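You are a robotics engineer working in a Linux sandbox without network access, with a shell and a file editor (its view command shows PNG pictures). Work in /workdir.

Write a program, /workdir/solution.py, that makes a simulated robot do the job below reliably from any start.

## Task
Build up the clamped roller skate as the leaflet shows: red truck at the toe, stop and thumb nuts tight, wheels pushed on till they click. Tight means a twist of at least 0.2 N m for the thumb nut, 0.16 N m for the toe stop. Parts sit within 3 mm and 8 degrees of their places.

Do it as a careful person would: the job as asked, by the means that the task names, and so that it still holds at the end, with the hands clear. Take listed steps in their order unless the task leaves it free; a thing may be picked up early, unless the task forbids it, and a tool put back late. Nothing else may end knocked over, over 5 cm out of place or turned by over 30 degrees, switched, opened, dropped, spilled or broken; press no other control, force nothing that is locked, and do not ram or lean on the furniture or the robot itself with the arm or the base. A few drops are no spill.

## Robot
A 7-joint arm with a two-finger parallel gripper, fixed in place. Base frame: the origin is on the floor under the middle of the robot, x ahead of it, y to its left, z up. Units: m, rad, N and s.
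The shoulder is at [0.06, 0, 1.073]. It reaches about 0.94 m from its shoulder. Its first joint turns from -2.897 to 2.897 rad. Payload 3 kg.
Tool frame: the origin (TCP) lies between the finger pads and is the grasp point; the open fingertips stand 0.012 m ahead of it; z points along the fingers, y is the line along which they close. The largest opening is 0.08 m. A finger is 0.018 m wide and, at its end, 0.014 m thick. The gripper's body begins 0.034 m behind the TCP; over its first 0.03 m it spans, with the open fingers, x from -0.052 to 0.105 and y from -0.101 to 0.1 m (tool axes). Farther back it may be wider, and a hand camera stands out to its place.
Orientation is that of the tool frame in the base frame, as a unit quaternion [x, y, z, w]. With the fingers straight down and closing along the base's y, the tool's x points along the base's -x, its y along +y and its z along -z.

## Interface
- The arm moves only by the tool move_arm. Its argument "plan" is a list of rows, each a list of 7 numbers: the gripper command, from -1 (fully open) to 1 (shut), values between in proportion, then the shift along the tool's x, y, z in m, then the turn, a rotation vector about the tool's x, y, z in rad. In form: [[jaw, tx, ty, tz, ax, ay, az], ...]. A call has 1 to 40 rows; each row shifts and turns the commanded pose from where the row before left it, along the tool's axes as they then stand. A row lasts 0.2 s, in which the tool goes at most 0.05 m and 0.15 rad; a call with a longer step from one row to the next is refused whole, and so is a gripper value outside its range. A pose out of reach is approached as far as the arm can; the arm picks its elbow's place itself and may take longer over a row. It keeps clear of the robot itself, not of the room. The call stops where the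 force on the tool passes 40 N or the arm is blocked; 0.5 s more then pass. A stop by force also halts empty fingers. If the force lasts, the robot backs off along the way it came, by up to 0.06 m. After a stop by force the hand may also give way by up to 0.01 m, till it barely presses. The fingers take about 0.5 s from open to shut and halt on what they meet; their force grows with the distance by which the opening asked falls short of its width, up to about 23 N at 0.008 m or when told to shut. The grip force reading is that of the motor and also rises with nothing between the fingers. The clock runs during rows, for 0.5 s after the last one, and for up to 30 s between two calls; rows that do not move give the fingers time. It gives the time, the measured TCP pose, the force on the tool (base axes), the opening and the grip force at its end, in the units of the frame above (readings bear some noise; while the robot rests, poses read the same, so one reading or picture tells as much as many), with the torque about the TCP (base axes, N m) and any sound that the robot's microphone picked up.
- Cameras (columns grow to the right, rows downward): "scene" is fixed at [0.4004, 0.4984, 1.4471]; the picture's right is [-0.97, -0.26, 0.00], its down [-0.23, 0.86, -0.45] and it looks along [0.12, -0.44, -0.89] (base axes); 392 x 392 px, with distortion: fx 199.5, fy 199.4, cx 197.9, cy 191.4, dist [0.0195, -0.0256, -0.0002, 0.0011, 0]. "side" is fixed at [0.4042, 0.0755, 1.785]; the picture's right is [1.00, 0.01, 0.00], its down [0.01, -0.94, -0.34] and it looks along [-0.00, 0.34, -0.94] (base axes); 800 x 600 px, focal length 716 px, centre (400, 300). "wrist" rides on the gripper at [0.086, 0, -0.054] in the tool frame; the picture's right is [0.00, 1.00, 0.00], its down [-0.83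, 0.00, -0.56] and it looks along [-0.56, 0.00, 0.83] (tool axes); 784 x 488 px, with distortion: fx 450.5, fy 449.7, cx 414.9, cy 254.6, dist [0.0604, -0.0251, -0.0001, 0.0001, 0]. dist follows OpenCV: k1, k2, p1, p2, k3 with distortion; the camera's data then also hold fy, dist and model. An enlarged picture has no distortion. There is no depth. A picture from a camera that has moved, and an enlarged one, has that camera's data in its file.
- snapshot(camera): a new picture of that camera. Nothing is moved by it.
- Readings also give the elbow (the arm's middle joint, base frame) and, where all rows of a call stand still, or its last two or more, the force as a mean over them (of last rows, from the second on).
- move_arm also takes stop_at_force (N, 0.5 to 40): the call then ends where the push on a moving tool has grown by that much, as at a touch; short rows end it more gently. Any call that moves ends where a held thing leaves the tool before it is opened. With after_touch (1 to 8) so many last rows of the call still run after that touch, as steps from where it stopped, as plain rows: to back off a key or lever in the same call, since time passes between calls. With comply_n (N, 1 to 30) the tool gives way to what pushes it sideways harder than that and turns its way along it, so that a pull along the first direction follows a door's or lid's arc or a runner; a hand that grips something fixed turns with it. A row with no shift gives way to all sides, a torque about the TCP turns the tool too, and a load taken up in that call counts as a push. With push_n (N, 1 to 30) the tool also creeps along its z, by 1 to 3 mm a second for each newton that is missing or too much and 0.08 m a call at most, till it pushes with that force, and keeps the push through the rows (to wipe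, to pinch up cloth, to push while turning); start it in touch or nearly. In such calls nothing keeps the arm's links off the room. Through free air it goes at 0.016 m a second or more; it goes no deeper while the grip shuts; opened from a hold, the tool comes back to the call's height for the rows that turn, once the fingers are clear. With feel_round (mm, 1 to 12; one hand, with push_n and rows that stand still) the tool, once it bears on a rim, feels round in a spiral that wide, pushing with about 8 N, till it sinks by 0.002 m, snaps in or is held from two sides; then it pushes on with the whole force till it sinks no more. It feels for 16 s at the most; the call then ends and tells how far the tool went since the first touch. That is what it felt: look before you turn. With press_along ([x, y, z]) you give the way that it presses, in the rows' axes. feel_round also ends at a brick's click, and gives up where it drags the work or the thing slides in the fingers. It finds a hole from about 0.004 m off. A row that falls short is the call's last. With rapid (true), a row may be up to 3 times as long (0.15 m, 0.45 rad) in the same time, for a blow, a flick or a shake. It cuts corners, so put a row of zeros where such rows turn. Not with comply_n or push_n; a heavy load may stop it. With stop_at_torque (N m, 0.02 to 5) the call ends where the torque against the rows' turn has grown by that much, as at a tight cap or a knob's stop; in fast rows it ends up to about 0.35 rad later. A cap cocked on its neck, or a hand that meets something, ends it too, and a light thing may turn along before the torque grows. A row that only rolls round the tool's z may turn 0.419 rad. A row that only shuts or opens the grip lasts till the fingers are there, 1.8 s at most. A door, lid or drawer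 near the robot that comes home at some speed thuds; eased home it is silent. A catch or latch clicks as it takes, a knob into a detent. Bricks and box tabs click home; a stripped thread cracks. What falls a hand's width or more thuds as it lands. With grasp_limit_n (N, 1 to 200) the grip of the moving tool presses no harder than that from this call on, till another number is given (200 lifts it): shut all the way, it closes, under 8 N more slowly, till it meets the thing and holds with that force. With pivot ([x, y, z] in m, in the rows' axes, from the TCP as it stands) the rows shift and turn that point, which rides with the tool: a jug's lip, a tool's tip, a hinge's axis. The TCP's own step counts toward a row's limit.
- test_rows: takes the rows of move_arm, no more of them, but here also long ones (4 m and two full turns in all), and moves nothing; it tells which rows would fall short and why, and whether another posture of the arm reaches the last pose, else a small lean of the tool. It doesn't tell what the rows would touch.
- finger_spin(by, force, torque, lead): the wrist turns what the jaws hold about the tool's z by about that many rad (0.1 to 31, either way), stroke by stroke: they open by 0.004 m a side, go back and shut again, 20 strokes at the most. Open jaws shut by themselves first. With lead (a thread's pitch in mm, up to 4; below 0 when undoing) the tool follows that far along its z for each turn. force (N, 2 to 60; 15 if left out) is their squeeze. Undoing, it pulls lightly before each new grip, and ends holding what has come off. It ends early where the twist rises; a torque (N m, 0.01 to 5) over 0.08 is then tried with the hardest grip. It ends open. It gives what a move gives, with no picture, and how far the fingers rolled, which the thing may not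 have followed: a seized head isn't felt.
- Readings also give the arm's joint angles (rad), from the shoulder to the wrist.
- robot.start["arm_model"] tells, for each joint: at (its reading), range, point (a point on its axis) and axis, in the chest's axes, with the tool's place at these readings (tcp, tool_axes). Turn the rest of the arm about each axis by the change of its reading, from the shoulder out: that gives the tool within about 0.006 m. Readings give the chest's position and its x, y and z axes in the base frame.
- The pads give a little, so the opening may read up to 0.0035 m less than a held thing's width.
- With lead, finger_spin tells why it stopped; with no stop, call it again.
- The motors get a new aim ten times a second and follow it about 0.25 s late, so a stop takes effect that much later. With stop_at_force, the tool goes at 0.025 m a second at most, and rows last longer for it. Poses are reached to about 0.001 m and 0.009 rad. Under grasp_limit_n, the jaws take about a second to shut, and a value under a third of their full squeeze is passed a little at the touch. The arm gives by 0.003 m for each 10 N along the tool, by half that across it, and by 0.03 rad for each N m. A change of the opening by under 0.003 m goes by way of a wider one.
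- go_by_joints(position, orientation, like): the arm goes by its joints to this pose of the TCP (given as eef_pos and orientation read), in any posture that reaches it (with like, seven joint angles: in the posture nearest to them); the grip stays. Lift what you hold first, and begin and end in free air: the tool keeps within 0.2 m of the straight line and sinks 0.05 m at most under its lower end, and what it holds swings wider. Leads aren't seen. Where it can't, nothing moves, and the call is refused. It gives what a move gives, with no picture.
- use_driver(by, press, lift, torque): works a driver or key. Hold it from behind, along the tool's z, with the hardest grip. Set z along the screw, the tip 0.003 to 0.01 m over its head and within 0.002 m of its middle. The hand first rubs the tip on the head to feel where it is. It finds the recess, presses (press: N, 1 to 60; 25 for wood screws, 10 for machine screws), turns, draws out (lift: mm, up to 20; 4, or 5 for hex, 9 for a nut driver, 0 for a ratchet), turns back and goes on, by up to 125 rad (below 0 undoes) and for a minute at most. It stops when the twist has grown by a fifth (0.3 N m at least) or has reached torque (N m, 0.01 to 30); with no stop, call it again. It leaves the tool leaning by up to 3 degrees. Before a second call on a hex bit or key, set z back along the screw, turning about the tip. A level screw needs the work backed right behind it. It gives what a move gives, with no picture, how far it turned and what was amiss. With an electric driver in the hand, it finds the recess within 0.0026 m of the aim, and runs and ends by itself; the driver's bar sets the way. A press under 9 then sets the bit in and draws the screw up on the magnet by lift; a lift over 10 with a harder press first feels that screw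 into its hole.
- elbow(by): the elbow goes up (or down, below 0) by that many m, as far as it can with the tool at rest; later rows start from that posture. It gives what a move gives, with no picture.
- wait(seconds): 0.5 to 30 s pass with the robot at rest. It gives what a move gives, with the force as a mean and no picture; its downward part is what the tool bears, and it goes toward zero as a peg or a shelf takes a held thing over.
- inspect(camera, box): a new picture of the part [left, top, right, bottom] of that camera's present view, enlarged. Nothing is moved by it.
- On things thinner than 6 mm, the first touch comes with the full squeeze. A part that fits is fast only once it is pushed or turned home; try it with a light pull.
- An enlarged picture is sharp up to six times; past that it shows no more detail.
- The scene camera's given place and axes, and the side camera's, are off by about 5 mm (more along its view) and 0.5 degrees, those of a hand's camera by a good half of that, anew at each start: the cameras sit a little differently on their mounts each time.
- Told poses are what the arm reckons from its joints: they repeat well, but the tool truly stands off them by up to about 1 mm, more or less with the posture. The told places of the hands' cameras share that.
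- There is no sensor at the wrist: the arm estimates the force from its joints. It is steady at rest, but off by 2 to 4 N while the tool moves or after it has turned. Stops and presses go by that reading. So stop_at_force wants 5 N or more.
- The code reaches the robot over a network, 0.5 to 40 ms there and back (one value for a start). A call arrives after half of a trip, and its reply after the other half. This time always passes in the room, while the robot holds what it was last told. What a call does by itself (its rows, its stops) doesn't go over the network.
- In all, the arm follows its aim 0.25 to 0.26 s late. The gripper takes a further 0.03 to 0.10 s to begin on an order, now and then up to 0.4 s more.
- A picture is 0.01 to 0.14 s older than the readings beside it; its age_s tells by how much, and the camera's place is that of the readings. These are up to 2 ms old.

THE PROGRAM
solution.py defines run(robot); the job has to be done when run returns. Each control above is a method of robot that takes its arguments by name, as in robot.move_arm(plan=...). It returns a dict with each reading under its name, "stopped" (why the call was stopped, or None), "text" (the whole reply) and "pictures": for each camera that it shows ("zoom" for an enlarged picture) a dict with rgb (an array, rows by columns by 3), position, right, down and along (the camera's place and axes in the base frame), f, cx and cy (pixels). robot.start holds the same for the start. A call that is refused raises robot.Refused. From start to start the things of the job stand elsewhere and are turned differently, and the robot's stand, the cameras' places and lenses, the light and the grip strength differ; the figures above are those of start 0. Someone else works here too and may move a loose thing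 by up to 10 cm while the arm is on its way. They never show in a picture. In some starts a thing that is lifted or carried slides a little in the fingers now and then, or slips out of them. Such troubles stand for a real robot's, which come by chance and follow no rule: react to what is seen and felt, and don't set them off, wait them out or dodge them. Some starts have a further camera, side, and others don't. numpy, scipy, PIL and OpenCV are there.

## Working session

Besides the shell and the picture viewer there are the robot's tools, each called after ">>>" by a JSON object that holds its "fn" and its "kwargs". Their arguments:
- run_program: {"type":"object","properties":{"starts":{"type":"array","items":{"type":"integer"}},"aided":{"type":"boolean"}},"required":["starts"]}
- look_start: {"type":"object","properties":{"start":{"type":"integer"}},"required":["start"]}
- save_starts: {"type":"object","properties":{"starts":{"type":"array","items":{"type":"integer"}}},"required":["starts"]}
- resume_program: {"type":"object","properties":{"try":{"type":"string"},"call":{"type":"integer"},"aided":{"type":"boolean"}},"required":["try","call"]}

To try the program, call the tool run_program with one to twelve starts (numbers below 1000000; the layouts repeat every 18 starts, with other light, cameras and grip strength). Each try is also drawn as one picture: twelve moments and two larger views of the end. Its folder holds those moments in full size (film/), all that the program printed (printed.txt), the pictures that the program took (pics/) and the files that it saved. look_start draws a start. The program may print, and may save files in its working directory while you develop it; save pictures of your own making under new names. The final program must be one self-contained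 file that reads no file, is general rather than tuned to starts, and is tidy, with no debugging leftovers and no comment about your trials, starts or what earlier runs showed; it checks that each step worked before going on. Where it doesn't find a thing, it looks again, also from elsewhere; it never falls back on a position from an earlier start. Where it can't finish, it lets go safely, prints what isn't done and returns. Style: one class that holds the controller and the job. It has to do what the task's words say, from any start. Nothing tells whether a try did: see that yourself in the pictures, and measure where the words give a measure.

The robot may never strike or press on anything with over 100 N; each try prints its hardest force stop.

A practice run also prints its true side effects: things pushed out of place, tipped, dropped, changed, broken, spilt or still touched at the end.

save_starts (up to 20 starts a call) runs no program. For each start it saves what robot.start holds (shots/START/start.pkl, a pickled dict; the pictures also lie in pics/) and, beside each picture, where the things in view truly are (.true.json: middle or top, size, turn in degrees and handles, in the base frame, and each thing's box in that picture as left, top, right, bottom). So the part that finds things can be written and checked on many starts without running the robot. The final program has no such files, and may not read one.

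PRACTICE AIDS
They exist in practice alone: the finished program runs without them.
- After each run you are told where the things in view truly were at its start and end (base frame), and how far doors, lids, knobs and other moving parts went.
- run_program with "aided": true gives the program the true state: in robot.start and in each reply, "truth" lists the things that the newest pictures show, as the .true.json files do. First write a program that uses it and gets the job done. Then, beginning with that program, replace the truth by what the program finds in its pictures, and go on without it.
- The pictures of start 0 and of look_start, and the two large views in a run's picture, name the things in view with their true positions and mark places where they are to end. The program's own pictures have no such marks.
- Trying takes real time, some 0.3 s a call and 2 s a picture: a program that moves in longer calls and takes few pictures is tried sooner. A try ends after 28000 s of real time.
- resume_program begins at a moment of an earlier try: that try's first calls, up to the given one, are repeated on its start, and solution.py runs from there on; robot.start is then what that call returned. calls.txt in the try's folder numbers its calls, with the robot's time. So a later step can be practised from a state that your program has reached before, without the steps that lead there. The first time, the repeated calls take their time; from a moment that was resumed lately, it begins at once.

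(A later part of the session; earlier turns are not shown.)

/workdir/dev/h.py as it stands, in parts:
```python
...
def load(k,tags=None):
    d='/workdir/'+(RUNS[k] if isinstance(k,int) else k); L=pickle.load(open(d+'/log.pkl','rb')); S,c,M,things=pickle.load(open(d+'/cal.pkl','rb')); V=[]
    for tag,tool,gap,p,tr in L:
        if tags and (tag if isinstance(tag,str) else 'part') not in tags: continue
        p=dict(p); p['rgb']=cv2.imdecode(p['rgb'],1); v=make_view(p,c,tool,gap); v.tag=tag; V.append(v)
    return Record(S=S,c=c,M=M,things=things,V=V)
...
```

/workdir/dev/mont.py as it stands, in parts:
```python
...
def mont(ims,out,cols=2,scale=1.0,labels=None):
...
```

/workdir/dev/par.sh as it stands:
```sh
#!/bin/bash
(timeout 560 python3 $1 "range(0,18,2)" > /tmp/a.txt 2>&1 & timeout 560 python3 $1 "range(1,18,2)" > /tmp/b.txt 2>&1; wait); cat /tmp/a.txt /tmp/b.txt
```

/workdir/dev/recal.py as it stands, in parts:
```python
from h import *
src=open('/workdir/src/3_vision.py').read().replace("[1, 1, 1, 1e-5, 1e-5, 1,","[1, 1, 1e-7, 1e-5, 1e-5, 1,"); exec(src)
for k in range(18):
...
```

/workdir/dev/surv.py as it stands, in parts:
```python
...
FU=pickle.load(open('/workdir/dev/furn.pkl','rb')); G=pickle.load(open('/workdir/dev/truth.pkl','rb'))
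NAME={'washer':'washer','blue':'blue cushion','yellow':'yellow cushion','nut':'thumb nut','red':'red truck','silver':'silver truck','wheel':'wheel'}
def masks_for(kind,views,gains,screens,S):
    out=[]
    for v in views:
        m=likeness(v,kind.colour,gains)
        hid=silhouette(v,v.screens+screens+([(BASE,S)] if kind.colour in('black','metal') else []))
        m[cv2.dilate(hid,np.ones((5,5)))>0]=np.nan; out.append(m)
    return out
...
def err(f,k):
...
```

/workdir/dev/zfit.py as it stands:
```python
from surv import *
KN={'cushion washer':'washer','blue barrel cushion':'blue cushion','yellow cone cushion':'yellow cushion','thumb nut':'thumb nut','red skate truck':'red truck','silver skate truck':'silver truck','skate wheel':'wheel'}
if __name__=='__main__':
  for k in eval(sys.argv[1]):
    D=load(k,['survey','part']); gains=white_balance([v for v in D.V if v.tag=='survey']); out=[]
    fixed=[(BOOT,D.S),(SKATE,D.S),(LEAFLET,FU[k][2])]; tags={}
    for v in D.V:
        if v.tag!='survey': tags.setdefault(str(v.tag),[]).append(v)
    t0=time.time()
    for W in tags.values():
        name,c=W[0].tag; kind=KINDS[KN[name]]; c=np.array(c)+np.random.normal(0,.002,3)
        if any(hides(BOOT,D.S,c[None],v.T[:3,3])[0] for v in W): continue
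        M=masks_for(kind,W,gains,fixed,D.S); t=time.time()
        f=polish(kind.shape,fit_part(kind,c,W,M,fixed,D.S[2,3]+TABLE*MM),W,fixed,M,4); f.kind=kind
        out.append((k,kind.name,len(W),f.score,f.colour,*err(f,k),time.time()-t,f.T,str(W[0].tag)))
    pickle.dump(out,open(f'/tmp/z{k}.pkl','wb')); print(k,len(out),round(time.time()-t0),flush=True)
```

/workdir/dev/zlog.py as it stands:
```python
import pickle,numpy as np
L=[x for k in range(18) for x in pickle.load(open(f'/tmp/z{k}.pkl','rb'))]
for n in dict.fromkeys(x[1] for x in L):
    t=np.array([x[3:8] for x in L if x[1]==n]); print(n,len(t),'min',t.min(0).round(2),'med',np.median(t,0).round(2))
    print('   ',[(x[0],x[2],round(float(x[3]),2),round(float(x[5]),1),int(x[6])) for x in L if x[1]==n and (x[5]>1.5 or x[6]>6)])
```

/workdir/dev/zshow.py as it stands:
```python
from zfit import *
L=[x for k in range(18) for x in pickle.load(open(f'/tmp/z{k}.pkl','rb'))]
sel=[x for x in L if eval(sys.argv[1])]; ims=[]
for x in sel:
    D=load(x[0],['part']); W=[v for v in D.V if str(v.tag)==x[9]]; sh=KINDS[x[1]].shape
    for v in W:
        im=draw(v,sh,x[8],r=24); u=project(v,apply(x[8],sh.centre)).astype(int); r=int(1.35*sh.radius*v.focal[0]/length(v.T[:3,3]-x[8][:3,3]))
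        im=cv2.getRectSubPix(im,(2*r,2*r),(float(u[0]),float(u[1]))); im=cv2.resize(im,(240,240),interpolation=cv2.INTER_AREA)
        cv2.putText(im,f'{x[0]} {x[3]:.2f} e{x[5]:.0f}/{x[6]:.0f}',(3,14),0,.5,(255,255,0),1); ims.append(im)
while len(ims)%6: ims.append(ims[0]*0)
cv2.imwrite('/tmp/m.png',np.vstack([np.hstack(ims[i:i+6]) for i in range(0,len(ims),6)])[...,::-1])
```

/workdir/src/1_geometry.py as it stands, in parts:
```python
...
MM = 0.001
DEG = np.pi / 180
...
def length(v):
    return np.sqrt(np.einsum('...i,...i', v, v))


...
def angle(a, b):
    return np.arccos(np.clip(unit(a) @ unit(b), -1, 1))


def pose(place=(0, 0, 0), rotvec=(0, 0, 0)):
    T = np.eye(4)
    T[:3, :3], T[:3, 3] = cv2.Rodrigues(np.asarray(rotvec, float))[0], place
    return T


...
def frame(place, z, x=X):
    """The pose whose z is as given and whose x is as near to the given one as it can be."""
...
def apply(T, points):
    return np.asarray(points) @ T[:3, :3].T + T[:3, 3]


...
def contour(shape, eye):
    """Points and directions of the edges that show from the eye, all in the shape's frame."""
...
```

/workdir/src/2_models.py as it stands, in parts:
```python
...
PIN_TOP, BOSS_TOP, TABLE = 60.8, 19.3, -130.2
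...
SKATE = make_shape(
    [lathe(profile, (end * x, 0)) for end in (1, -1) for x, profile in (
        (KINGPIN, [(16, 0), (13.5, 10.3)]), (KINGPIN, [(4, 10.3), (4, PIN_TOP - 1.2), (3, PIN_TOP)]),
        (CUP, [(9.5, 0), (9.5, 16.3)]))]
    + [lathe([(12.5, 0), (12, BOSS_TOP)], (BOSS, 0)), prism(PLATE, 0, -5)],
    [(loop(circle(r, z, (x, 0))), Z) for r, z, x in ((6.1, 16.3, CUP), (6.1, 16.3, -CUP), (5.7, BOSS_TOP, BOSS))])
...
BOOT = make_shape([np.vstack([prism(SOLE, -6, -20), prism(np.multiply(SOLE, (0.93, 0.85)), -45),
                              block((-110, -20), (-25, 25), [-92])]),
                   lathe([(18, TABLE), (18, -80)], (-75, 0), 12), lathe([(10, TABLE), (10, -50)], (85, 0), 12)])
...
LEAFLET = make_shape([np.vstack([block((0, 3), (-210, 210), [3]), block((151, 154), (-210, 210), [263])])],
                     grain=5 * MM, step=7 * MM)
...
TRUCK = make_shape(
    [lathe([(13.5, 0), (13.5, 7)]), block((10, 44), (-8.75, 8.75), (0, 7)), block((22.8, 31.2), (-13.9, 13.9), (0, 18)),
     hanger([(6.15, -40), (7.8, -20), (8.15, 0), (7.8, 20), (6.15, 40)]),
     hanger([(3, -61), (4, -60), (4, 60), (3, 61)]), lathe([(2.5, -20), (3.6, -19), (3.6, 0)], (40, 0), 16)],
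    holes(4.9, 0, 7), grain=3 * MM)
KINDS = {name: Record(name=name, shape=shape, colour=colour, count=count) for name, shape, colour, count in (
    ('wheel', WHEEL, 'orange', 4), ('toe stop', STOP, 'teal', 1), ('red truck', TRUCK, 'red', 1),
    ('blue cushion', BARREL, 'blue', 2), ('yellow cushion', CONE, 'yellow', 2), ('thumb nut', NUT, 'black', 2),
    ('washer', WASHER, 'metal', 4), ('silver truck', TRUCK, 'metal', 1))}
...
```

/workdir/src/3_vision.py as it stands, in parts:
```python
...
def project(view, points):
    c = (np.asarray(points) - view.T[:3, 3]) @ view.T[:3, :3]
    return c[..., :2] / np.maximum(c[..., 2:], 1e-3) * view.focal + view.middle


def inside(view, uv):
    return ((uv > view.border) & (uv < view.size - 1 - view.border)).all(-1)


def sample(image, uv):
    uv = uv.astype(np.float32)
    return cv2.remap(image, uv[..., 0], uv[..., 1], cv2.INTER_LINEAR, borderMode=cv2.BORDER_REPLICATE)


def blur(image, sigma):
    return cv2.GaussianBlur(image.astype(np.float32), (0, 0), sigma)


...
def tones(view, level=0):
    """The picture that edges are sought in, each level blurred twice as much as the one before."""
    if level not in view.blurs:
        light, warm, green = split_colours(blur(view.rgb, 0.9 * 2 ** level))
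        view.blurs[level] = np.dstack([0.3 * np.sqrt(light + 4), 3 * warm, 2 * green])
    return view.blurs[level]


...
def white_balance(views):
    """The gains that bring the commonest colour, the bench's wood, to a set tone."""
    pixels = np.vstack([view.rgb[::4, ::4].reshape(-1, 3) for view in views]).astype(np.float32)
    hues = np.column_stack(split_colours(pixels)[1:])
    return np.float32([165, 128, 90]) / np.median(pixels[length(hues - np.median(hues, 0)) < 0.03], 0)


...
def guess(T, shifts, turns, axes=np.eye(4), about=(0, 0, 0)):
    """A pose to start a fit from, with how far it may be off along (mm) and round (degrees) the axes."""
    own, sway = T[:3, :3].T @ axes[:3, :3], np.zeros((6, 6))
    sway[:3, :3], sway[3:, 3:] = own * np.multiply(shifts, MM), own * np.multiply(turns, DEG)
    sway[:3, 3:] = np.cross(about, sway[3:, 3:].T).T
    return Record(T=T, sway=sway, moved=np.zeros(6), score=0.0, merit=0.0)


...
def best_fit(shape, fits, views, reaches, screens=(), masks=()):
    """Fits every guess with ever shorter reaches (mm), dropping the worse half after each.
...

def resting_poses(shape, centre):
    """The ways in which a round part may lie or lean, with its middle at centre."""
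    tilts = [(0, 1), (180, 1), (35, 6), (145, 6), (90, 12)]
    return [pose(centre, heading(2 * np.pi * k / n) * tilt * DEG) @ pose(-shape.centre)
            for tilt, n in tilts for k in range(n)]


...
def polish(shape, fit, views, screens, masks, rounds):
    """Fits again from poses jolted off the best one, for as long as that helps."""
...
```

View /tmp/m.png

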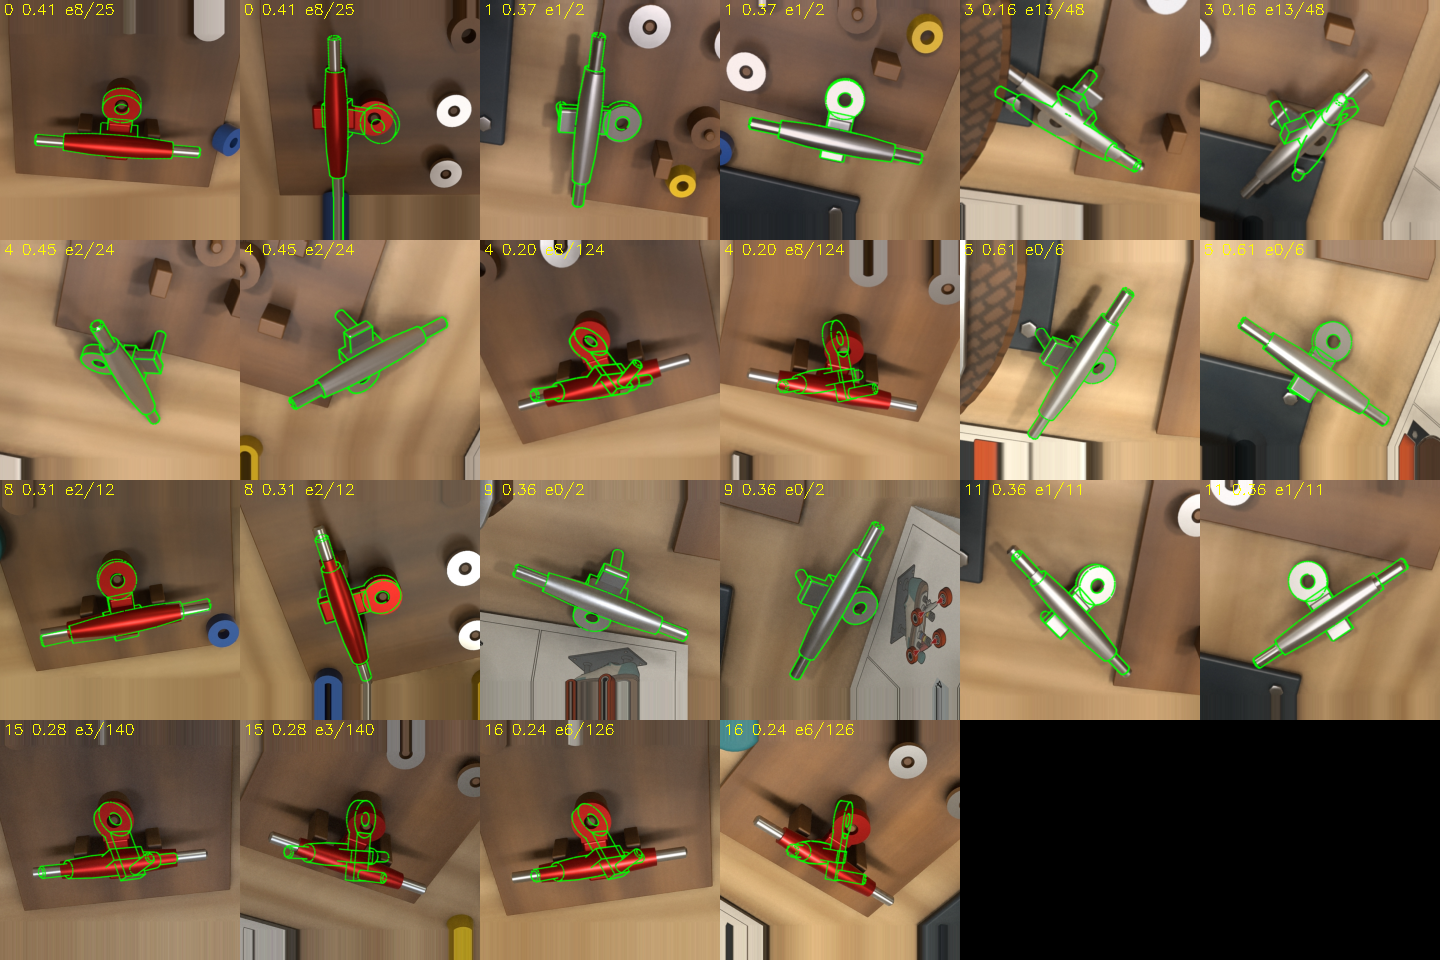

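```bash
cd /workdir; cp src/3_vision.py dev/3_vision_old.py; python3 - <<'E'
s=open('src/3_vision.py').read()
i=s.index('def resting_poses(')
s=s[:i]+'''def outlines_of(shape):
    """Evenly spread directions, and 64 points on the shape's edges as they show from each."""
    if not hasattr(shape, 'outlines'):
        k = np.arange(150)
        rise = 1 - (2 * k + 1) / len(k)
        ways = np.column_stack([np.sqrt(1 - rise ** 2) * np.cos(2.4 * k), np.sqrt(1 - rise ** 2) * np.sin(2.4 * k), rise])
        edges = [np.hstack(contour(shape, shape.centre + 0.3 * way)) for way in ways]
        edges = np.float32([e[np.linspace(0, len(e) - 1, 64).astype(int)] for e in edges])
        shape.outlines = ways, edges[..., :3] - np.float32(shape.centre), edges[..., 3:]
    return shape.outlines


def patch_of(view, mask, centre, half):
    """A square round centre as the view shows it, at two pixels to the millimetre: its pose, its
    distance, its edges (with their directions doubled) and its mask."""
    T = frame(centre, centre - view.T[:3, 3], view.T[:3, 0])
    ticks = np.arange(-half, half, 0.5 * MM)
    uv = project(view, apply(T, np.stack([*np.meshgrid(ticks, ticks), np.zeros((len(ticks),) * 2)], -1)))
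    far = length(centre - view.T[:3, 3])
    down, right = np.gradient(sample(tones(view, int(view.focal[0] * MM / far > 4)), uv), axis=(0, 1))
    mask = np.where(inside(view, uv), sample(mask, uv), np.nan)
    edge = ((right + 1j * down) ** 2).sum(-1) * np.isfinite(mask)
    edge /= abs(edge) + 0.003
    return T, far, np.dstack([edge.real, edge.imag, np.nan_to_num(mask, nan=0.3)])


def rough_poses(shape, centre, views, masks, floor, spread):
    """Poses near centre that suit the views' edges and masks, found by many random climbs."""
    dice, (ways, rims, runs) = np.random.default_rng(0), outlines_of(shape)
    half, many = shape.radius + 3 * spread, 2 if shape is TRUCK else 1
    skin = np.float32(dice.permutation(shape.skin[abs(shape.skin[:, 1]) < 40 * MM])[:32] - shape.centre)
    patches = [patch_of(view, mask, centre, half) for view, mask in zip(views, masks)]
    places, turns = dice.normal(0, spread, (2000 * many, 3)), Rotation.random(2000 * many, dice)
    for keep, size in zip((160, 130, 110, 90, 70, 60, 50, 40, 30, 24, 18, 12), np.geomspace(3, 0.7, 12)):
        R = turns.as_matrix().astype(np.float32)
        score = -30 * (floor - centre[2] - places[:, 2] - (R[:, 2] @ skin.T).min(1)).clip(0)
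        for T, far, field in patches:
            own, field = R.transpose(0, 2, 1) @ np.float32(T[:3, :3]), blur(field, 1.6 * size)
            k = np.argmin(own[..., 2] @ ways.T, 1)
            c = np.concatenate([rims[k] @ own, skin @ own], 1) + np.float32(places @ T[:3, :3])[:, None]
            seen = sample(field, (c[..., :2] / (1 + c[..., 2:] / np.float32(far)) + np.float32(half)) * 2000)
            x, y = np.moveaxis(runs[k] @ own[..., :2], -1, 0)
            along = (seen[:, :64, 0] * (y * y - x * x) - 2 * seen[:, :64, 1] * x * y) / (x * x + y * y + 0.01)
            score += (np.tanh(along * (1 + size)).mean(1) + 0.7 * seen[:, 64:, 2].mean(1)) / len(views)
        score = score.reshape(-1, 10)
        best = (np.arange(len(score)) * 10 + score.argmax(1))[np.argsort(-score.max(1))[:keep * many]].repeat(10)
        jolt = dice.normal(0, size * MM, (len(best), 6)) * (np.arange(len(best)) % 10 > 0)[:, None]
        places = places[best] + 0.6 * jolt[:, :3]
        turns = Rotation.from_rotvec(jolt[:, 3:] / min(shape.radius * 0.7, 20 * MM)) * turns[best]
    return [pose(centre + place, turn) @ pose(-shape.centre) for place, turn in zip(places[::10], turns.as_rotvec()[::10])]


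def fit_part(kind, centre, views, masks, screens, floor, known=()):
    """The best pose of a part near centre, trying the known poses and those turned over too."""
    shape = kind.shape
    poses = rough_poses(shape, centre, views, masks, floor, 2 * MM + shape.radius / 10)
    poses += [T @ pose(shape.centre, Y * np.pi) @ pose(-shape.centre) for T in poses[:2]]
    return best_fit(shape, [guess(T, 4, 12, about=shape.centre) for T in [*poses, *known]], views,
                    [2.5, 2, 2, 1.5, 1.5, 1.2], screens, masks)
'''
open('src/3_vision.py','w').write(s)
s=open('dev/zfit.py').read()
s=s.replace("f=polish(kind.shape,fit_part(kind,c,W,M,fixed,D.S[2,3]+TABLE*MM),W,fixed,M,4);","f=fit_part(kind,c,W,M,fixed,D.S[2,3]+TABLE*MM);")
open('dev/zfit.py','w').write(s)
E
bash dev/par.sh dev/zfit.py | tr '\n' ';'; echo; python3 dev/zlog.py; python3 dev/zshow.py "'wheel' not in x[1] and (x[5]>1.5 or x[6]>8)"
```

```text
0 10 6;2 10 5;4 10 4;6 10 4;8 10 4;10 10 4;12 10 4;14 9 4;16 9 4;1 10 6;3 10 4;5 10 5;7 9 4;9 10 5;11 10 4;13 10 4;15 10 4;17 10 5;
washer 18 min [0.56 0.57 0.01 0.09 0.27] med [0.76 0.81 0.05 0.48 0.28]
    []
blue cushion 34 min [0.5  0.7  0.02 0.06 0.27] med [0.81 0.84 0.06 0.25 0.29]
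    []
silver truck 18 min [0.18 0.67 0.02 0.03 0.79] med [0.52 0.82 0.21 1.09 0.85]
    [(3, 2, 0.18, 12.6, 61), (4, 2, 0.41, 2.2, 24), (5, 2, 0.49, 0.4, 6), (17, 2, 0.35, 1.8, 4)]
yellow cushion 35 min [0.67 0.79 0.   0.02 0.27] med [0.88 0.91 0.03 0.13 0.29]
    []
red truck 18 min [0.34 0.78 0.03 0.11 0.8 ] med [0.55 0.81 0.15 0.4  0.86]
    [(4, 2, 0.34, 2.0, 13)]
thumb nut 36 min [0.27 0.76 0.07 0.35 0.3 ] med [0.59 0.84 0.27 0.93 0.31]
    [(0, 2, 0.27, 4.0, 83), (2, 2, 0.32, 2.4, 71), (15, 2, 0.63, 3.8, 0), (16, 2, 0.35, 1.7, 4)]
wheel 18 min [0.64 0.71 0.03 0.   0.33] med [0.71 0.85 0.24 0.15 0.35]
    [(0, 2, 0.67, 1.2, 169), (1, 2, 0.64, 0.7, 179), (6, 2, 0.73, 1.3, 9), (9, 2, 0.67, 1.1, 170), (16, 2, 0.66, 2.2, 171)]
```

```bash
cd /workdir; python3 dev/zshow.py "'wheel' not in x[1] and (x[5]>1.5 or x[6]>8 or x[3]<.42)"
```

```text
(no output)
```

View /tmp/m.png

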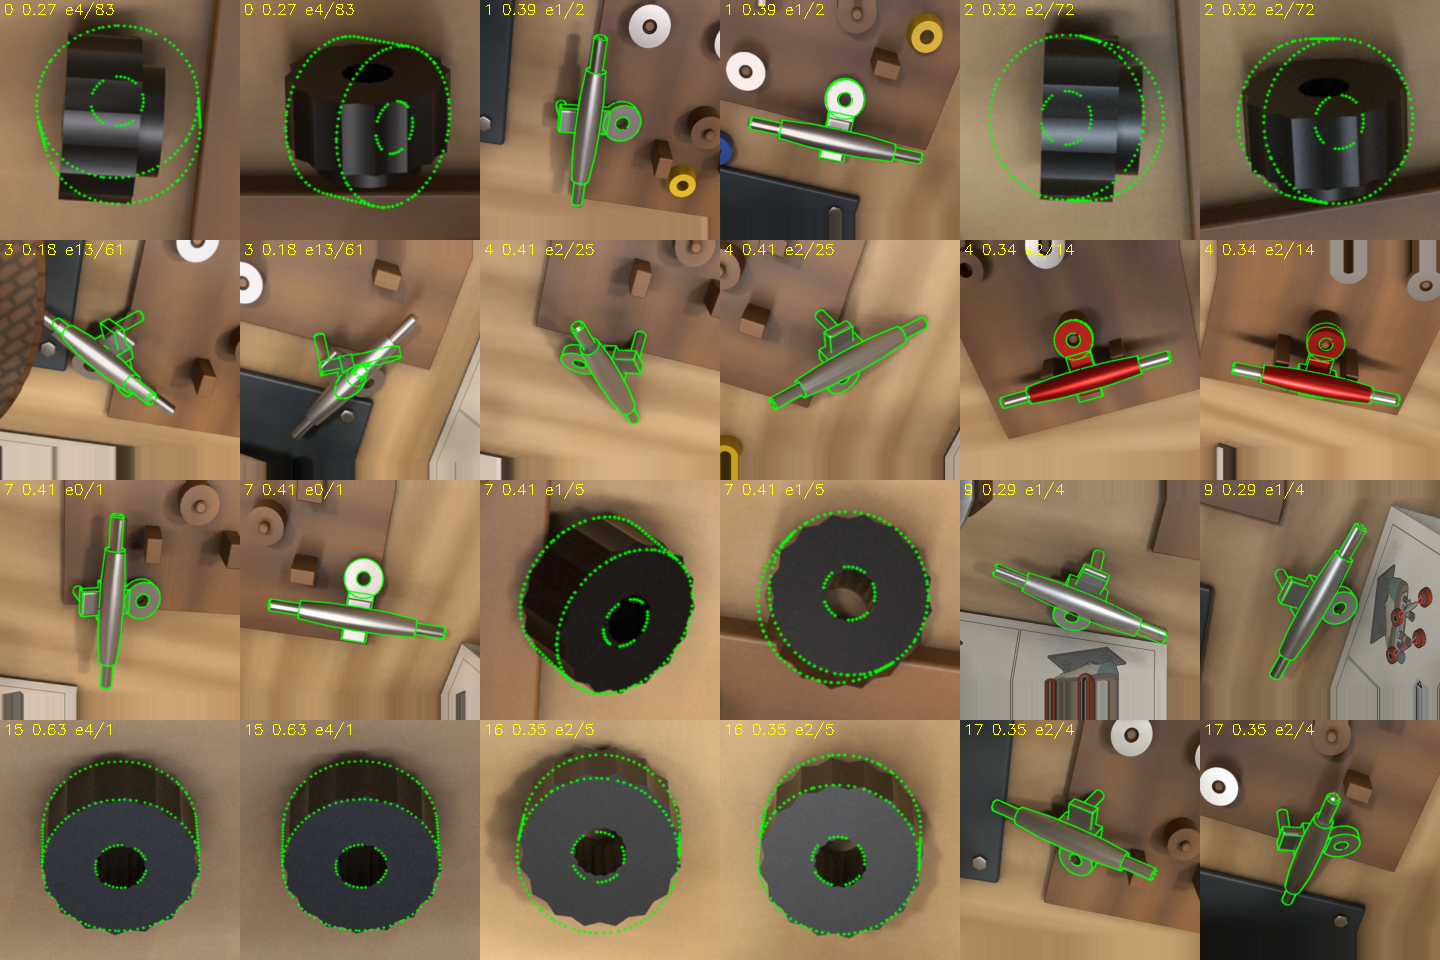

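```bash
cd /workdir; sed -i 's|    edge = ((right + 1j \* down) \*\* 2).sum(-1) \* np.isfinite(mask)|    edge = ((right + 1j * down) ** 2).sum(-1) * inside(view, uv)|' src/3_vision.py
cat > dev/t13.py <<'E'
from zfit import *
L=[x for k in range(18) for x in pickle.load(open(f'/tmp/z{k}.pkl','rb'))]
for x in L:
  if (x[0],x[1]) in ((0,'thumb nut'),(2,'thumb nut'),(3,'silver truck'),(16,'thumb nut')) and x[3]<.4:
    k=x[0]; D=load(k,['survey','part']); gains=white_balance([v for v in D.V if v.tag=='survey']); W=[v for v in D.V if str(v.tag)==x[9]]; kind=KINDS[x[1]]; sh=kind.shape
    fixed=[(BOOT,D.S),(SKATE,D.S),(LEAFLET,FU[k][2])]; M=masks_for(kind,W,gains,fixed,D.S); c=np.array(W[0].tag[1])
    Tt=min((T for kd,T,sc,t in G[k] if NAME[kd]==x[1]),key=lambda T:length(apply(T,sh.centre)-c))
    f=best_fit(sh,[guess(Tt,4,12,about=sh.centre)],W,[2.5,2,2,1.5,1.5,1.2],fixed,M); print(k,x[1],'true',round(f.score,2),round(f.merit,1),round(f.colour,2))
    for n in range(3):
        cc=c+np.random.normal(0,.002,3)
        R=rough_poses(sh,cc,W,M,D.S[2,3]+TABLE*MM,2*MM+sh.radius/10)
        print('  ',[int(angle(T[:3,2],Tt[:3,2])/DEG) for T in R],end=' ')
        f=fit_part(kind,cc,W,M,fixed,D.S[2,3]+TABLE*MM); f.kind=kind; print(round(f.score,2),round(f.merit,1),round(f.colour,2),np.round(err(f,k)))
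    if k==0: mont([cv2.resize(np.uint8(np.nan_to_num(m,nan=.3)*255),None,fx=.5,fy=.5) for m in M]+[cv2.resize(v.rgb,None,fx=.5,fy=.5) for v in W],'/tmp/m.png')
E
python3 dev/t13.py
```

```text
0 thumb nut true 0.81 179.8 0.95
   [67, 67, 90, 96, 66, 91, 83, 63, 70, 87, 81, 76] 0.29 73.4 0.78 [ 4. 64.]
   [81, 95, 95, 96, 91, 97, 90, 81, 90, 78, 80, 72] 0.3 72.7 0.79 [ 2. 80.]
   [96, 67, 70, 90, 84, 90, 70, 96, 69, 79, 71, 98] 0.27 68.3 0.79 [ 2. 93.]
2 thumb nut true 0.74 157.9 0.95
   [95, 116, 93, 85, 67, 80, 71, 60, 90, 93, 75, 67] 0.29 70.9 0.79 [ 2. 81.]
   [63, 65, 96, 93, 97, 82, 117, 93, 69, 96, 82, 89] 0.3 73.0 0.76 [ 3. 65.]
   [75, 77, 61, 83, 85, 89, 113, 94, 94, 98, 60, 96] 0.27 67.4 0.79 [ 2. 79.]
3 silver truck true 0.23 120.2 0.76
   [40, 32, 46, 42, 3, 44, 46, 37, 47, 129, 32, 6, 44, 129, 33, 129, 40, 32, 35, 42, 131, 49, 115, 6] 0.29 125.5 0.72 [ 4. 10.]
   [2, 131, 36, 10, 36, 40, 35, 42, 46, 35, 5, 48, 3, 49, 44, 43, 41, 48, 48, 51, 51, 121, 132, 41] 0.38 176.5 0.76 [1. 4.]
   [5, 43, 8, 48, 3, 43, 43, 48, 32, 49, 35, 41, 44, 42, 35, 51, 34, 52, 132, 37, 33, 49, 54, 54] 0.38 177.4 0.76 [1. 4.]
16 thumb nut true 0.38 115.1 0.92
   [7, 7, 7, 5, 2, 8, 4, 7, 6, 7, 8, 4] 0.35 110.8 0.93 [0. 4.]
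   [4, 9, 5, 6, 4, 5, 7, 7, 1, 8, 11, 9] 0.37 111.1 0.91 [1. 4.]
   [6, 3, 6, 4, 3, 4, 5, 8, 6, 8, 3, 8] 0.37 110.7 0.91 [2. 3.]
```

```bash
cd /workdir; python3 - <<'E'
s=open('src/3_vision.py').read()
i=s.index('def patch_of('); j=s.index('def fit_part(')
s=s[:i]+'''def patch_of(view, mask, centre, half):
    """A square round centre as the view shows it, at two pixels to the millimetre. Gives its pose,
    its distance, and side by side the edges that run in each of six directions and the mask."""
    T = frame(centre, centre - view.T[:3, 3], view.T[:3, 0])
    ticks = np.arange(-half, half, 0.5 * MM)
    uv = project(view, apply(T, np.stack([*np.meshgrid(ticks, ticks), np.zeros((len(ticks),) * 2)], -1)))
    far, known = length(centre - view.T[:3, 3]), inside(view, uv)
    down, right = np.gradient(sample(tones(view, int(view.focal[0] * MM / far > 4)), uv), axis=(0, 1))
    edge = ((right + 1j * down) ** 2).sum(-1) * known
    edge /= abs(edge) + 0.003
    layers = [(-2 * (edge * np.exp(-1j * k * np.pi / 3)).real - abs(edge)).clip(0) for k in range(6)]
    return T, far, np.hstack([*layers, np.nan_to_num(np.where(known, sample(mask, uv), np.nan), nan=0.3)])


def rough_poses(shape, centre, views, masks, floor, spread):
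    """Poses near centre that suit the views' edges and masks, found by many random climbs."""
    dice, (ways, rims, runs) = np.random.default_rng(0), outlines_of(shape)
    half, many = shape.radius + 3 * spread, 3 if shape is TRUCK else 1
    skin = np.float32(dice.permutation(shape.skin[abs(shape.skin[:, 1]) < 40 * MM])[:32] - shape.centre)
    patches = [patch_of(view, mask, centre, half) for view, mask in zip(views, masks)]
    places, turns = dice.normal(0, spread, (2000 * many, 3)), Rotation.random(2000 * many, dice)
    for keep, size in zip((160, 130, 110, 90, 70, 60, 50, 40, 30, 20, 14, 8), np.geomspace(3, 0.7, 12)):
        R = turns.as_matrix().astype(np.float32)
        score = -30 * (floor - centre[2] - places[:, 2] - (R[:, 2] @ skin.T).min(1)).clip(0)
        for T, far, layers in patches:
            own, side = R.transpose(0, 2, 1) @ np.float32(T[:3, :3]), len(layers)
            k = np.argmin(own[..., 2] @ ways.T, 1)
            c = np.concatenate([rims[k] @ own, skin @ own], 1) + np.float32(places @ T[:3, :3])[:, None]
            uv = ((c[..., :2] / (1 + c[..., 2:] / np.float32(far)) + np.float32(half)) * 2000).clip(0, side - 1)
            x, y = np.moveaxis(runs[k] @ own[..., :2], -1, 0)
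            uv[:, :64, 0] += np.rint(np.arctan2(y, x) * (6 / np.pi)).astype(int) % 6 * side
            uv[:, 64:, 0] += 6 * side
            seen = sample(blur(layers, 1.6 * size), uv)
            score += (np.tanh(seen[:, :64] * (1 + 1.5 * size)).mean(1) + 0.7 * seen[:, 64:].mean(1)) / len(views)
        score = score.reshape(-1, 10)
        best = (np.arange(len(score)) * 10 + score.argmax(1))[np.argsort(-score.max(1))[:keep * many]].repeat(10)
        jolt = dice.normal(0, size * MM, (len(best), 6)) * (np.arange(len(best)) % 10 > 0)[:, None]
        places = places[best] + 0.6 * jolt[:, :3]
        turns = Rotation.from_rotvec(jolt[:, 3:] / min(shape.radius * 0.7, 20 * MM)) * turns[best]
    return [pose(centre + place, turn) @ pose(-shape.centre) for place, turn in zip(places[::10], turns.as_rotvec()[::10])]


'''+s[j:]
s=s.replace("[2.5, 2, 2, 1.5, 1.5, 1.2], screens, masks)","[2.5, 2.5, 2, 2, 1.5, 1.5, 1.2, 1.2], screens, masks)")
open('src/3_vision.py','w').write(s)
E
python3 dev/t13.py; bash dev/par.sh dev/zfit.py | tr '\n' ';'; echo; python3 dev/zlog.py
```

```text
0 thumb nut true 0.81 179.8 0.95
   [3, 1, 1, 2, 1, 1, 1, 3] 0.82 180.7 0.95 [0. 0.]
   [1, 1, 2, 1, 2, 1, 1, 2] 0.81 180.2 0.95 [0. 0.]
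   [1, 1, 2, 1, 3, 3, 3, 2] 0.8 177.3 0.95 [0. 0.]
2 thumb nut true 0.74 157.9 0.95
   [0, 2, 0, 2, 1, 0, 4, 5] 0.75 162.3 0.95 [0. 0.]
   [2, 2, 0, 1, 3, 1, 1, 3] 0.74 159.0 0.95 [0. 0.]
   [2, 2, 2, 1, 1, 3, 3, 0] 0.75 161.3 0.95 [0. 0.]
3 silver truck true 0.23 120.2 0.76
   [5, 3, 44, 34, 43, 134, 42, 32, 33, 135, 43, 40, 45, 42, 44, 42, 42, 28, 112, 3, 10, 12, 47, 58] 0.39 180.4 0.76 [1. 4.]
   [6, 44, 34, 35, 36, 29, 137, 43, 10, 11, 44, 34, 12, 42, 4, 43, 132, 104, 135, 28, 125, 44, 7, 49] 0.38 177.3 0.76 [1. 4.]
   [5, 3, 134, 35, 3, 35, 35, 34, 35, 135, 38, 45, 48, 44, 42, 10, 136, 33, 42, 8, 7, 15, 94, 42] 0.38 178.1 0.76 [1. 4.]
16 thumb nut true 0.38 115.1 0.92
   [7, 4, 3, 3, 5, 3, 5, 3] 0.4 115.8 0.9 [2. 5.]
   [5, 6, 9, 5, 5, 7, 6, 3] 0.39 114.5 0.91 [1. 5.]
   [5, 9, 6, 7, 5, 5, 6, 4] 0.34 105.3 0.9 [1. 9.]
0 10 7;2 10 5;4 10 5;6 10 5;8 10 5;10 10 5;12 10 5;14 9 5;16 9 5;1 10 7;3 10 6;5 10 6;7 9 5;9 10 6;11 10 5;13 10 5;15 10 5;17 10 6;
washer 18 min [0.55 0.57 0.01 0.02 0.29] med [0.77 0.81 0.03 0.41 0.31]
    []
blue cushion 34 min [0.51 0.7  0.02 0.07 0.29] med [0.8  0.84 0.06 0.27 0.31]
    []
silver truck 18 min [0.36 0.66 0.02 0.02 1.11] med [0.58 0.83 0.11 0.34 1.19]
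    [(4, 2, 0.39, 2.8, 23), (5, 2, 0.61, 0.2, 6), (7, 2, 0.52, 1.6, 3), (9, 2, 0.36, 3.2, 1)]
yellow cushion 35 min [0.67 0.79 0.   0.02 0.29] med [0.87 0.91 0.03 0.15 0.31]
    []
red truck 18 min [0.36 0.77 0.04 0.06 1.11] med [0.56 0.81 0.16 0.26 1.18]
    [(4, 2, 0.36, 2.1, 17)]
thumb nut 36 min [0.39 0.77 0.06 0.1  0.32] med [0.6  0.85 0.23 0.64 0.33]
    [(15, 2, 0.62, 2.3, 0)]
wheel 18 min [0.65 0.71 0.01 0.04 0.37] med [0.71 0.85 0.21 0.15 0.38]
    [(0, 2, 0.67, 1.1, 169), (1, 2, 0.65, 0.4, 179), (6, 2, 0.73, 1.3, 9), (9, 2, 0.67, 1.1, 170), (16, 2, 0.66, 2.2, 171)]
```

```bash
cd /workdir; cat dev/e1.py; cat runs/008_start0/printed.txt | cut -c1-260 | head -70
```

```text
def run(robot):
    a=Arm(robot)
    S=pose([.4891,.3786,.8700],turn([0,0,np.radians(45)])); y=np.radians(45)
    a.hop(pose([.35,.3,1.05],down(y)))
    print(a.last['text'])
    for w in (.08,.04,0.02):
        a.grip(w); a.zoom([115,300,415,488]); a.zoom([415,300,715,488])
    def pick(p,yaw,w):
        T=pose(p,down(yaw)); a.over(T); a.grip(w); a.go(pose([0,0,.03])@T,tag='near'); a.go(T,tag='near2',stop_at_force=8); a.grip(0); a.up()
    def put(xy,z0,z1,yaw,w):
        T=pose(apply(S,[xy[0],xy[1],z0]),down(yaw)); a.over(T); a.go(T,tag='hover'); a.go(T,tag='hover2'); a.zoom([265,300,565,488])
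        T=pose(apply(S,[xy[0],xy[1],z1]),down(yaw)); a.go(T,tag='insert',stop_at_force=8)
        if w: a.grip(w); a.up(); 
    tip=.011
    pick([.6662,.257,.758+tip],0.5,.04); put((.047,0),.066+tip,.018+tip,y,.036)
    pick([.3694,.2695,.742+tip],y+1.57,.04); put((.047,0),.066+tip,.018+tip,y,.036)
    k=pose([.7179,.2875,.7687],turn([0,0,np.radians(30.2)]))
    pick(apply(k,[.027,.017,.018+.005]),np.radians(120.2),.03); put((.074,.017),.066+.023,.026+.023,y+1.5708,.026)
    pick([.3949,.2175,.742+tip],y+1.57,.04); put((.047,0),.066+tip,.035+tip,y,.036)
    pick([.638,.304,.758+tip],0.5,.04); put((.047,0),.066+tip,.045+tip,y,.036)
    pick([.182,.555,.745+tip],1.3,.04); put((.047,0),.071+tip,.048+tip,y,0)
    a.zoom([265,300,565,488])
    for i in range(4):
        r=a.take(robot.finger_spin(by=25,force=15,torque=0.3,lead=1.25)); print(a.extra(r),r['stopped'],r['eef_pos'],r['finger_gap'],r['time_s'],r['joint angles'][6])
        a.zoom([265,300,565,488])
    a.up()
    pick([.519,.218,.776],np.radians(-60),.075)
    T=pose(apply(S,[.074,-.085,.0443]),down(y-1.5708)); a.over(T); a.go(T,tag='hover'); a.go(T,tag='hover');  a.zoom([215,240,615,488])
    a.go(pose(apply(S,[.074,-.05,.0443]),down(y-1.5708)),tag='push',stop_at_force=30); a.zoom([215,240,615,488])
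    a.grip(.075); a.up(); a.snap()
hop 0.0 [-0.02  0.    0.02 -0.    0.01  0.   -0.  ] [ 0.1  0.1  0.2  1.1  2.6 -0.5] 2.1 None
time_s: 2.1
eef_pos: [0.3501, 0.3001, 1.0502]
orientation: [-0.383, 0.924, -0.001, -0.001]
contact_force: [-2.8, 1.2, -4.8]
moment: [-0.07, -0.43, 0.23]
finger_gap: 0.08
grip_force: 0.0
joint angles: [0.782, -0.368, 0.021, 2.515, 0.007, 0.998, 0.012]
elbow: [0.0329, -0.0252, 1.3981]
chest position: [0.0001, -0.0, 1.0732]
chest axes: [[1.0, 0.0001, 0.0], [-0.0001, 1.0, 0.0], [0.0, 0.0, 1.0]]
grip 0.08 0.08 0.1 [-2.8, 1.5, -3.7] ['mean force: [-2.79, 1.45, -3.89]']
grip 0.04 0.04 0.1 [-2.8, 1.8, -3.8] ['mean force: [-2.7, 1.67, -3.78]']
grip 0.02 0.02 0.1 [-2.7, 1.6, -3.7] ['mean force: [-2.69, 1.67, -3.83]']
hop 0.0 [ 0.03  0.   -0.03 -0.    0.01  0.   -0.01] [ 0.1  0.1 -0.1 -1.   3.9 -3.5] 2.5 None
grip 0.04 0.04 0.1 [0.4, 0.0, -1.9] ['mean force: [0.37, 0.27, -1.7]']
near [ 0.5  0.8  0.7  2.9 -3.4 -5.5] [-2.5, 2.0, -2.7] 0.04 None []
near2 [-0.2 -0.8 -0.8 -5.3 -3.4  4.7] [0.8, -1.5, 1.1] 0.04 None []
grip 0 0.0248 23.3 [1.1, -1.9, 0.9] ['mean force: [0.9, -1.76, 0.9]']
hop 0.0 [-0.02 -0.    0.02  0.   -0.   -0.    0.  ] [-0.5  0.1 -0.2 -4.5  0.3  1.4] 1.4 None
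hover [ 0.9 -0.   0.2  4.5 -0.3 -0.5] [0.3, -0.6, -0.6] 0.0248 None []
hover2 [-0.3 -0.4  0.   4.5 -0.3 -0.5] [0.0, -0.3, 0.9] 0.0248 None []
insert [-0.4  0.1  0.2 -2.2 -5.2 -2.3] [0.9, -1.8, 0.3] 0.0248 None []
grip 0.036 0.0358 0.0 [1.2, -0.7, 0.5] ['mean force: [1.02, -0.87, 0.64]']
hop 0.0 [ 0.02 -0.   -0.02 -0.   -0.   -0.    0.  ] [ 0.2  0.2  0.1  0.3 -4.5 -0.3] 3.0 None
grip 0.04 0.0398 0.1 [-4.0, 1.0, -3.7] ['mean force: [-3.97, 1.08, -3.68]']
near [ 0.6  0.1 93.2  5.1 -8.6 -0.3] [-3.5, 0.9, -3.0] 0.0384 stopped in row 5: the force on the tool passed its limit at 40 N (the readings are from after the stop); the commanded pose is now the measured one ['stops so far: 1, the hardest at 40 N', 'stopped 
near2 [ 4.000e-01  1.000e-01  1.232e+02  1.400e+00 -7.100e+00 -3.000e-01] [-1.4, -2.1, 1.2] 0.04 stopped in row 1: the force on the tool changed by as much as was asked; the commanded pose now lies on the row's line, as far along as the tool got ['stops so far
grip 0 0.0 17.9 [0.1, -0.5, -0.6] ['mean force: [-0.53, -0.97, 0.08]', 'stops so far: 1, the hardest at 40 N']
hop 0.0 [-0.04  0.    0.05 -0.   -0.02  0.    0.01] [-0.5 -0.2 -0.2  1.1  2.6  1.4] 2.9 None
hover [ 0.7  0.4 -0.1 -1.1 -2.6 -0.5] [2.2, -1.6, 3.4] 0.0 None ['stops so far: 1, the hardest at 40 N']
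hover2 [-0.3  0.1  0.1 -2.2 -5.2 -0.5] [2.2, -1.8, 3.2] 0.0 None ['stops so far: 1, the hardest at 40 N']
insert [-0.2  0.1 44.7  1.5 -3.7 -0.5] [0.4, 1.6, 0.5] 0.0 stopped in row 1: the force on the tool changed by as much as was asked; the commanded pose now lies on the row's line, as far along as the tool got ['stops so far: 1, the hardest at 40 N', "stopped in
grip 0.036 0.036 0.1 [-0.4, 0.9, 0.7] ['mean force: [-0.17, 1.35, 0.73]', 'stops so far: 1, the hardest at 40 N']
hop 0.0 [-0.02 -0.    0.02 -0.   -0.01  0.    0.01] [-0.4  0.1 -0.2 -1.3 -6.2  3.5] 3.1 None
grip 0.03 0.03 0.0 [-2.6, 3.5, -2.7] ['mean force: [-2.67, 3.57, -2.88]', 'stops so far: 1, the hardest at 40 N']
near [ 1.  -1.1  0.3  0.3  4.5 -3.7] [-3.7, 3.6, -2.9] 0.03 None ['stops so far: 1, the hardest at 40 N']
near2 [ 0.5  0.3 -0.6  0.3  4.5 -3.7] [-0.2, -0.2, 1.0] 0.03 None ['stops so far: 1, the hardest at 40 N']
grip 0 0.0156 22.8 [0.0, 0.5, 0.4] ['mean force: [0.07, 0.47, 0.63]', 'stops so far: 1, the hardest at 40 N']
hop 0.0 [ 0.01  0.   -0.01 -0.    0.    0.   -0.  ] [-0.3  0.4  0.3 -0.8 -1.8  0.5] 1.8 None
hover [ 0.3 -0.6 -0.3 -0.8 -1.8  0.5] [0.4, 0.9, -0.7] 0.0154 None ['stops so far: 1, the hardest at 40 N']
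hover2 [ 0.4 -0.5 -0.1 -0.8 -1.8  0.5] [0.5, 0.8, -0.8] 0.0154 None ['stops so far: 1, the hardest at 40 N']
insert [-0.   0.4 -0.2 -0.8 -1.8  0.5] [-2.4, -0.2, -0.1] 0.0154 None ['stops so far: 1, the hardest at 40 N']
grip 0.026 0.0264 0.1 [-1.0, -1.9, 0.7] ['mean force: [-1.74, -1.45, 0.77]', 'stops so far: 1, the hardest at 40 N']
hop 0.0 [ 0. -0. -0.  0. -0. -0. -0.] [-0.1  0.3 -0.1  1.8 -0.8 -0.3] 2.3 None
grip 0.04 0.0404 0.0 [0.9, -1.1, 0.2] ['mean force: [0.97, -1.13, 0.05]', 'stops so far: 1, the hardest at 40 N']
near [ 8.4 -0.2 34.5 14.  -8.  22. ] [-0.8, -2.8, -0.3] 0.0404 stopped in row 6: the force on the tool passed its limit at 81 N (the readings are from after the stop); the commanded pose is now the measured one ['stops so far: 2, the hardest at 81 N', 'stopped
near2 [ 9.  -1.4 57.1 16.3 -2.4 22. ] [-0.2, -0.8, -0.2] 0.0404 stopped in row 1: the force on the tool changed by as much as was asked; the commanded pose now lies on the row's line, as far along as the tool got ['stops so far: 2, the hardest at 81 N', "stopp
grip 0 0.0 15.8 [1.7, -3.7, -0.3] ['mean force: [1.28, -3.26, -0.39]', 'stops so far: 2, the hardest at 81 N']
hop 0.0 [-0.06  0.    0.06 -0.   -0.02  0.    0.02] [-0.1  0.5 -0.1  3.7  1.5 -0.5] 3.1 None
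hover [ 0.5  0.2 -0.4 -5.5 -2.3 -0.5] [5.4, -3.3, 2.4] 0.0 None ['stops so far: 2, the hardest at 81 N']
hover2 [-0.2 -0.4  0.4  1.1  2.6 -0.5] [4.0, -1.0, 2.0] 0.0 None ['stops so far: 2, the hardest at 81 N']
insert [-0.3 -0.4 27.4  1.1  2.6 -0.5] [-1.0, 0.4, 0.9] 0.0 stopped in row 1: the force on the tool passed its limit at 40 N (the readings are from after the stop); the commanded pose is now the measured one ['stops so far: 3, the hardest at 81 N', 'stopped in
grip 0.036 0.036 0.0 [-1.6, 1.3, 0.7] ['mean force: [-1.25, 0.96, 0.78]', 'stops so far: 3, the hardest at 81 N']
hop 0.0 [-0.01  0.    0.01 -0.01 -0.01  0.01  0.01] [0.1 0.8 0.2 0.9 4.4 0.8] 2.0 None
grip 0.04 0.04 0.0 [1.8, -0.3, 0.4] ['mean force: [1.99, -1.03, 0.14]', 'stops so far: 3, the hardest at 81 N']
near [ 1.   1.1  0.5  0.5 -1.9  0.8] [0.4, -1.6, 1.6] 0.04 None ['stops so far: 3, the hardest at 81 N']
near2 [-0.8 -0.8 -0.5  1.9  0.5  0.8] [-0.1, 1.2, -1.2] 0.04 None ['stops so far: 3, the hardest at 81 N']
grip 0 0.0246 23.3 [0.0, -0.4, -0.8] ['mean force: [-0.14, -0.08, -1.28]', 'stops so far: 3, the hardest at 81 N']
hop 0.0 [-0.02 -0.    0.02  0.   -0.01 -0.    0.  ] [-0.7  0.4 -0.5  1.8  0.8 -2.3] 1.2 None
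hover [ 1.1 -0.3  0.8  0.8 -1.8 -2.3] [-0.2, 1.8, -0.6] 0.0236 None ['stops so far: 3, the hardest at 81 N']
hover2 [-0.2  0.3 -0.7  0.   0.   7.7] [0.9, 2.0, -1.3] 0.0236 None ['stops so far: 3, the hardest at 81 N']
insert [-0.   0.3 14.6  0.   0.   7.7] [-1.1, -0.9, 1.9] 0.0236 stopped in row 1: the force on the tool changed by as much as was asked; the commanded pose now lies on the row's line, as far along as the tool got ['stops so far: 3, the hardest at 81 N', "stopp
grip 0.036 0.0356 0.0 [-1.1, -0.8, 0.9] ['mean force: [-1.13, -0.95, 0.97]', 'stops so far: 3, the hardest at 81 N']
hop 0.0 [-0.04  0.    0.04 -0.   -0.01  0.01  0.01] [-0.1 -0.1  0.4 -0.8  4.4  0.2] 2.0 None
grip 0.04 0.0396 0.0 [-2.6, -0.1, -2.4] ['mean force: [-2.77, -0.09, -2.47]', 'stops so far: 3, the hardest at 81 N']
near [ 0.4  1.4 -0.3  2.  -6.   1.4] [-1.1, 0.2, -1.8] 0.0396 None ['stops so far: 3, the hardest at 81 N']
near2 [ 0.9  0.2  0.3  2.  -6.   3. ] [-2.0, 0.5, 0.2] 0.0396 None ['stops so far: 3, the hardest at 81 N']
grip 0 0.0254 23.1 [-0.5, 1.4, 0.1] ['mean force: [-1.15, 1.04, 0.13]', 'stops so far: 3, the hardest at 81 N']
```

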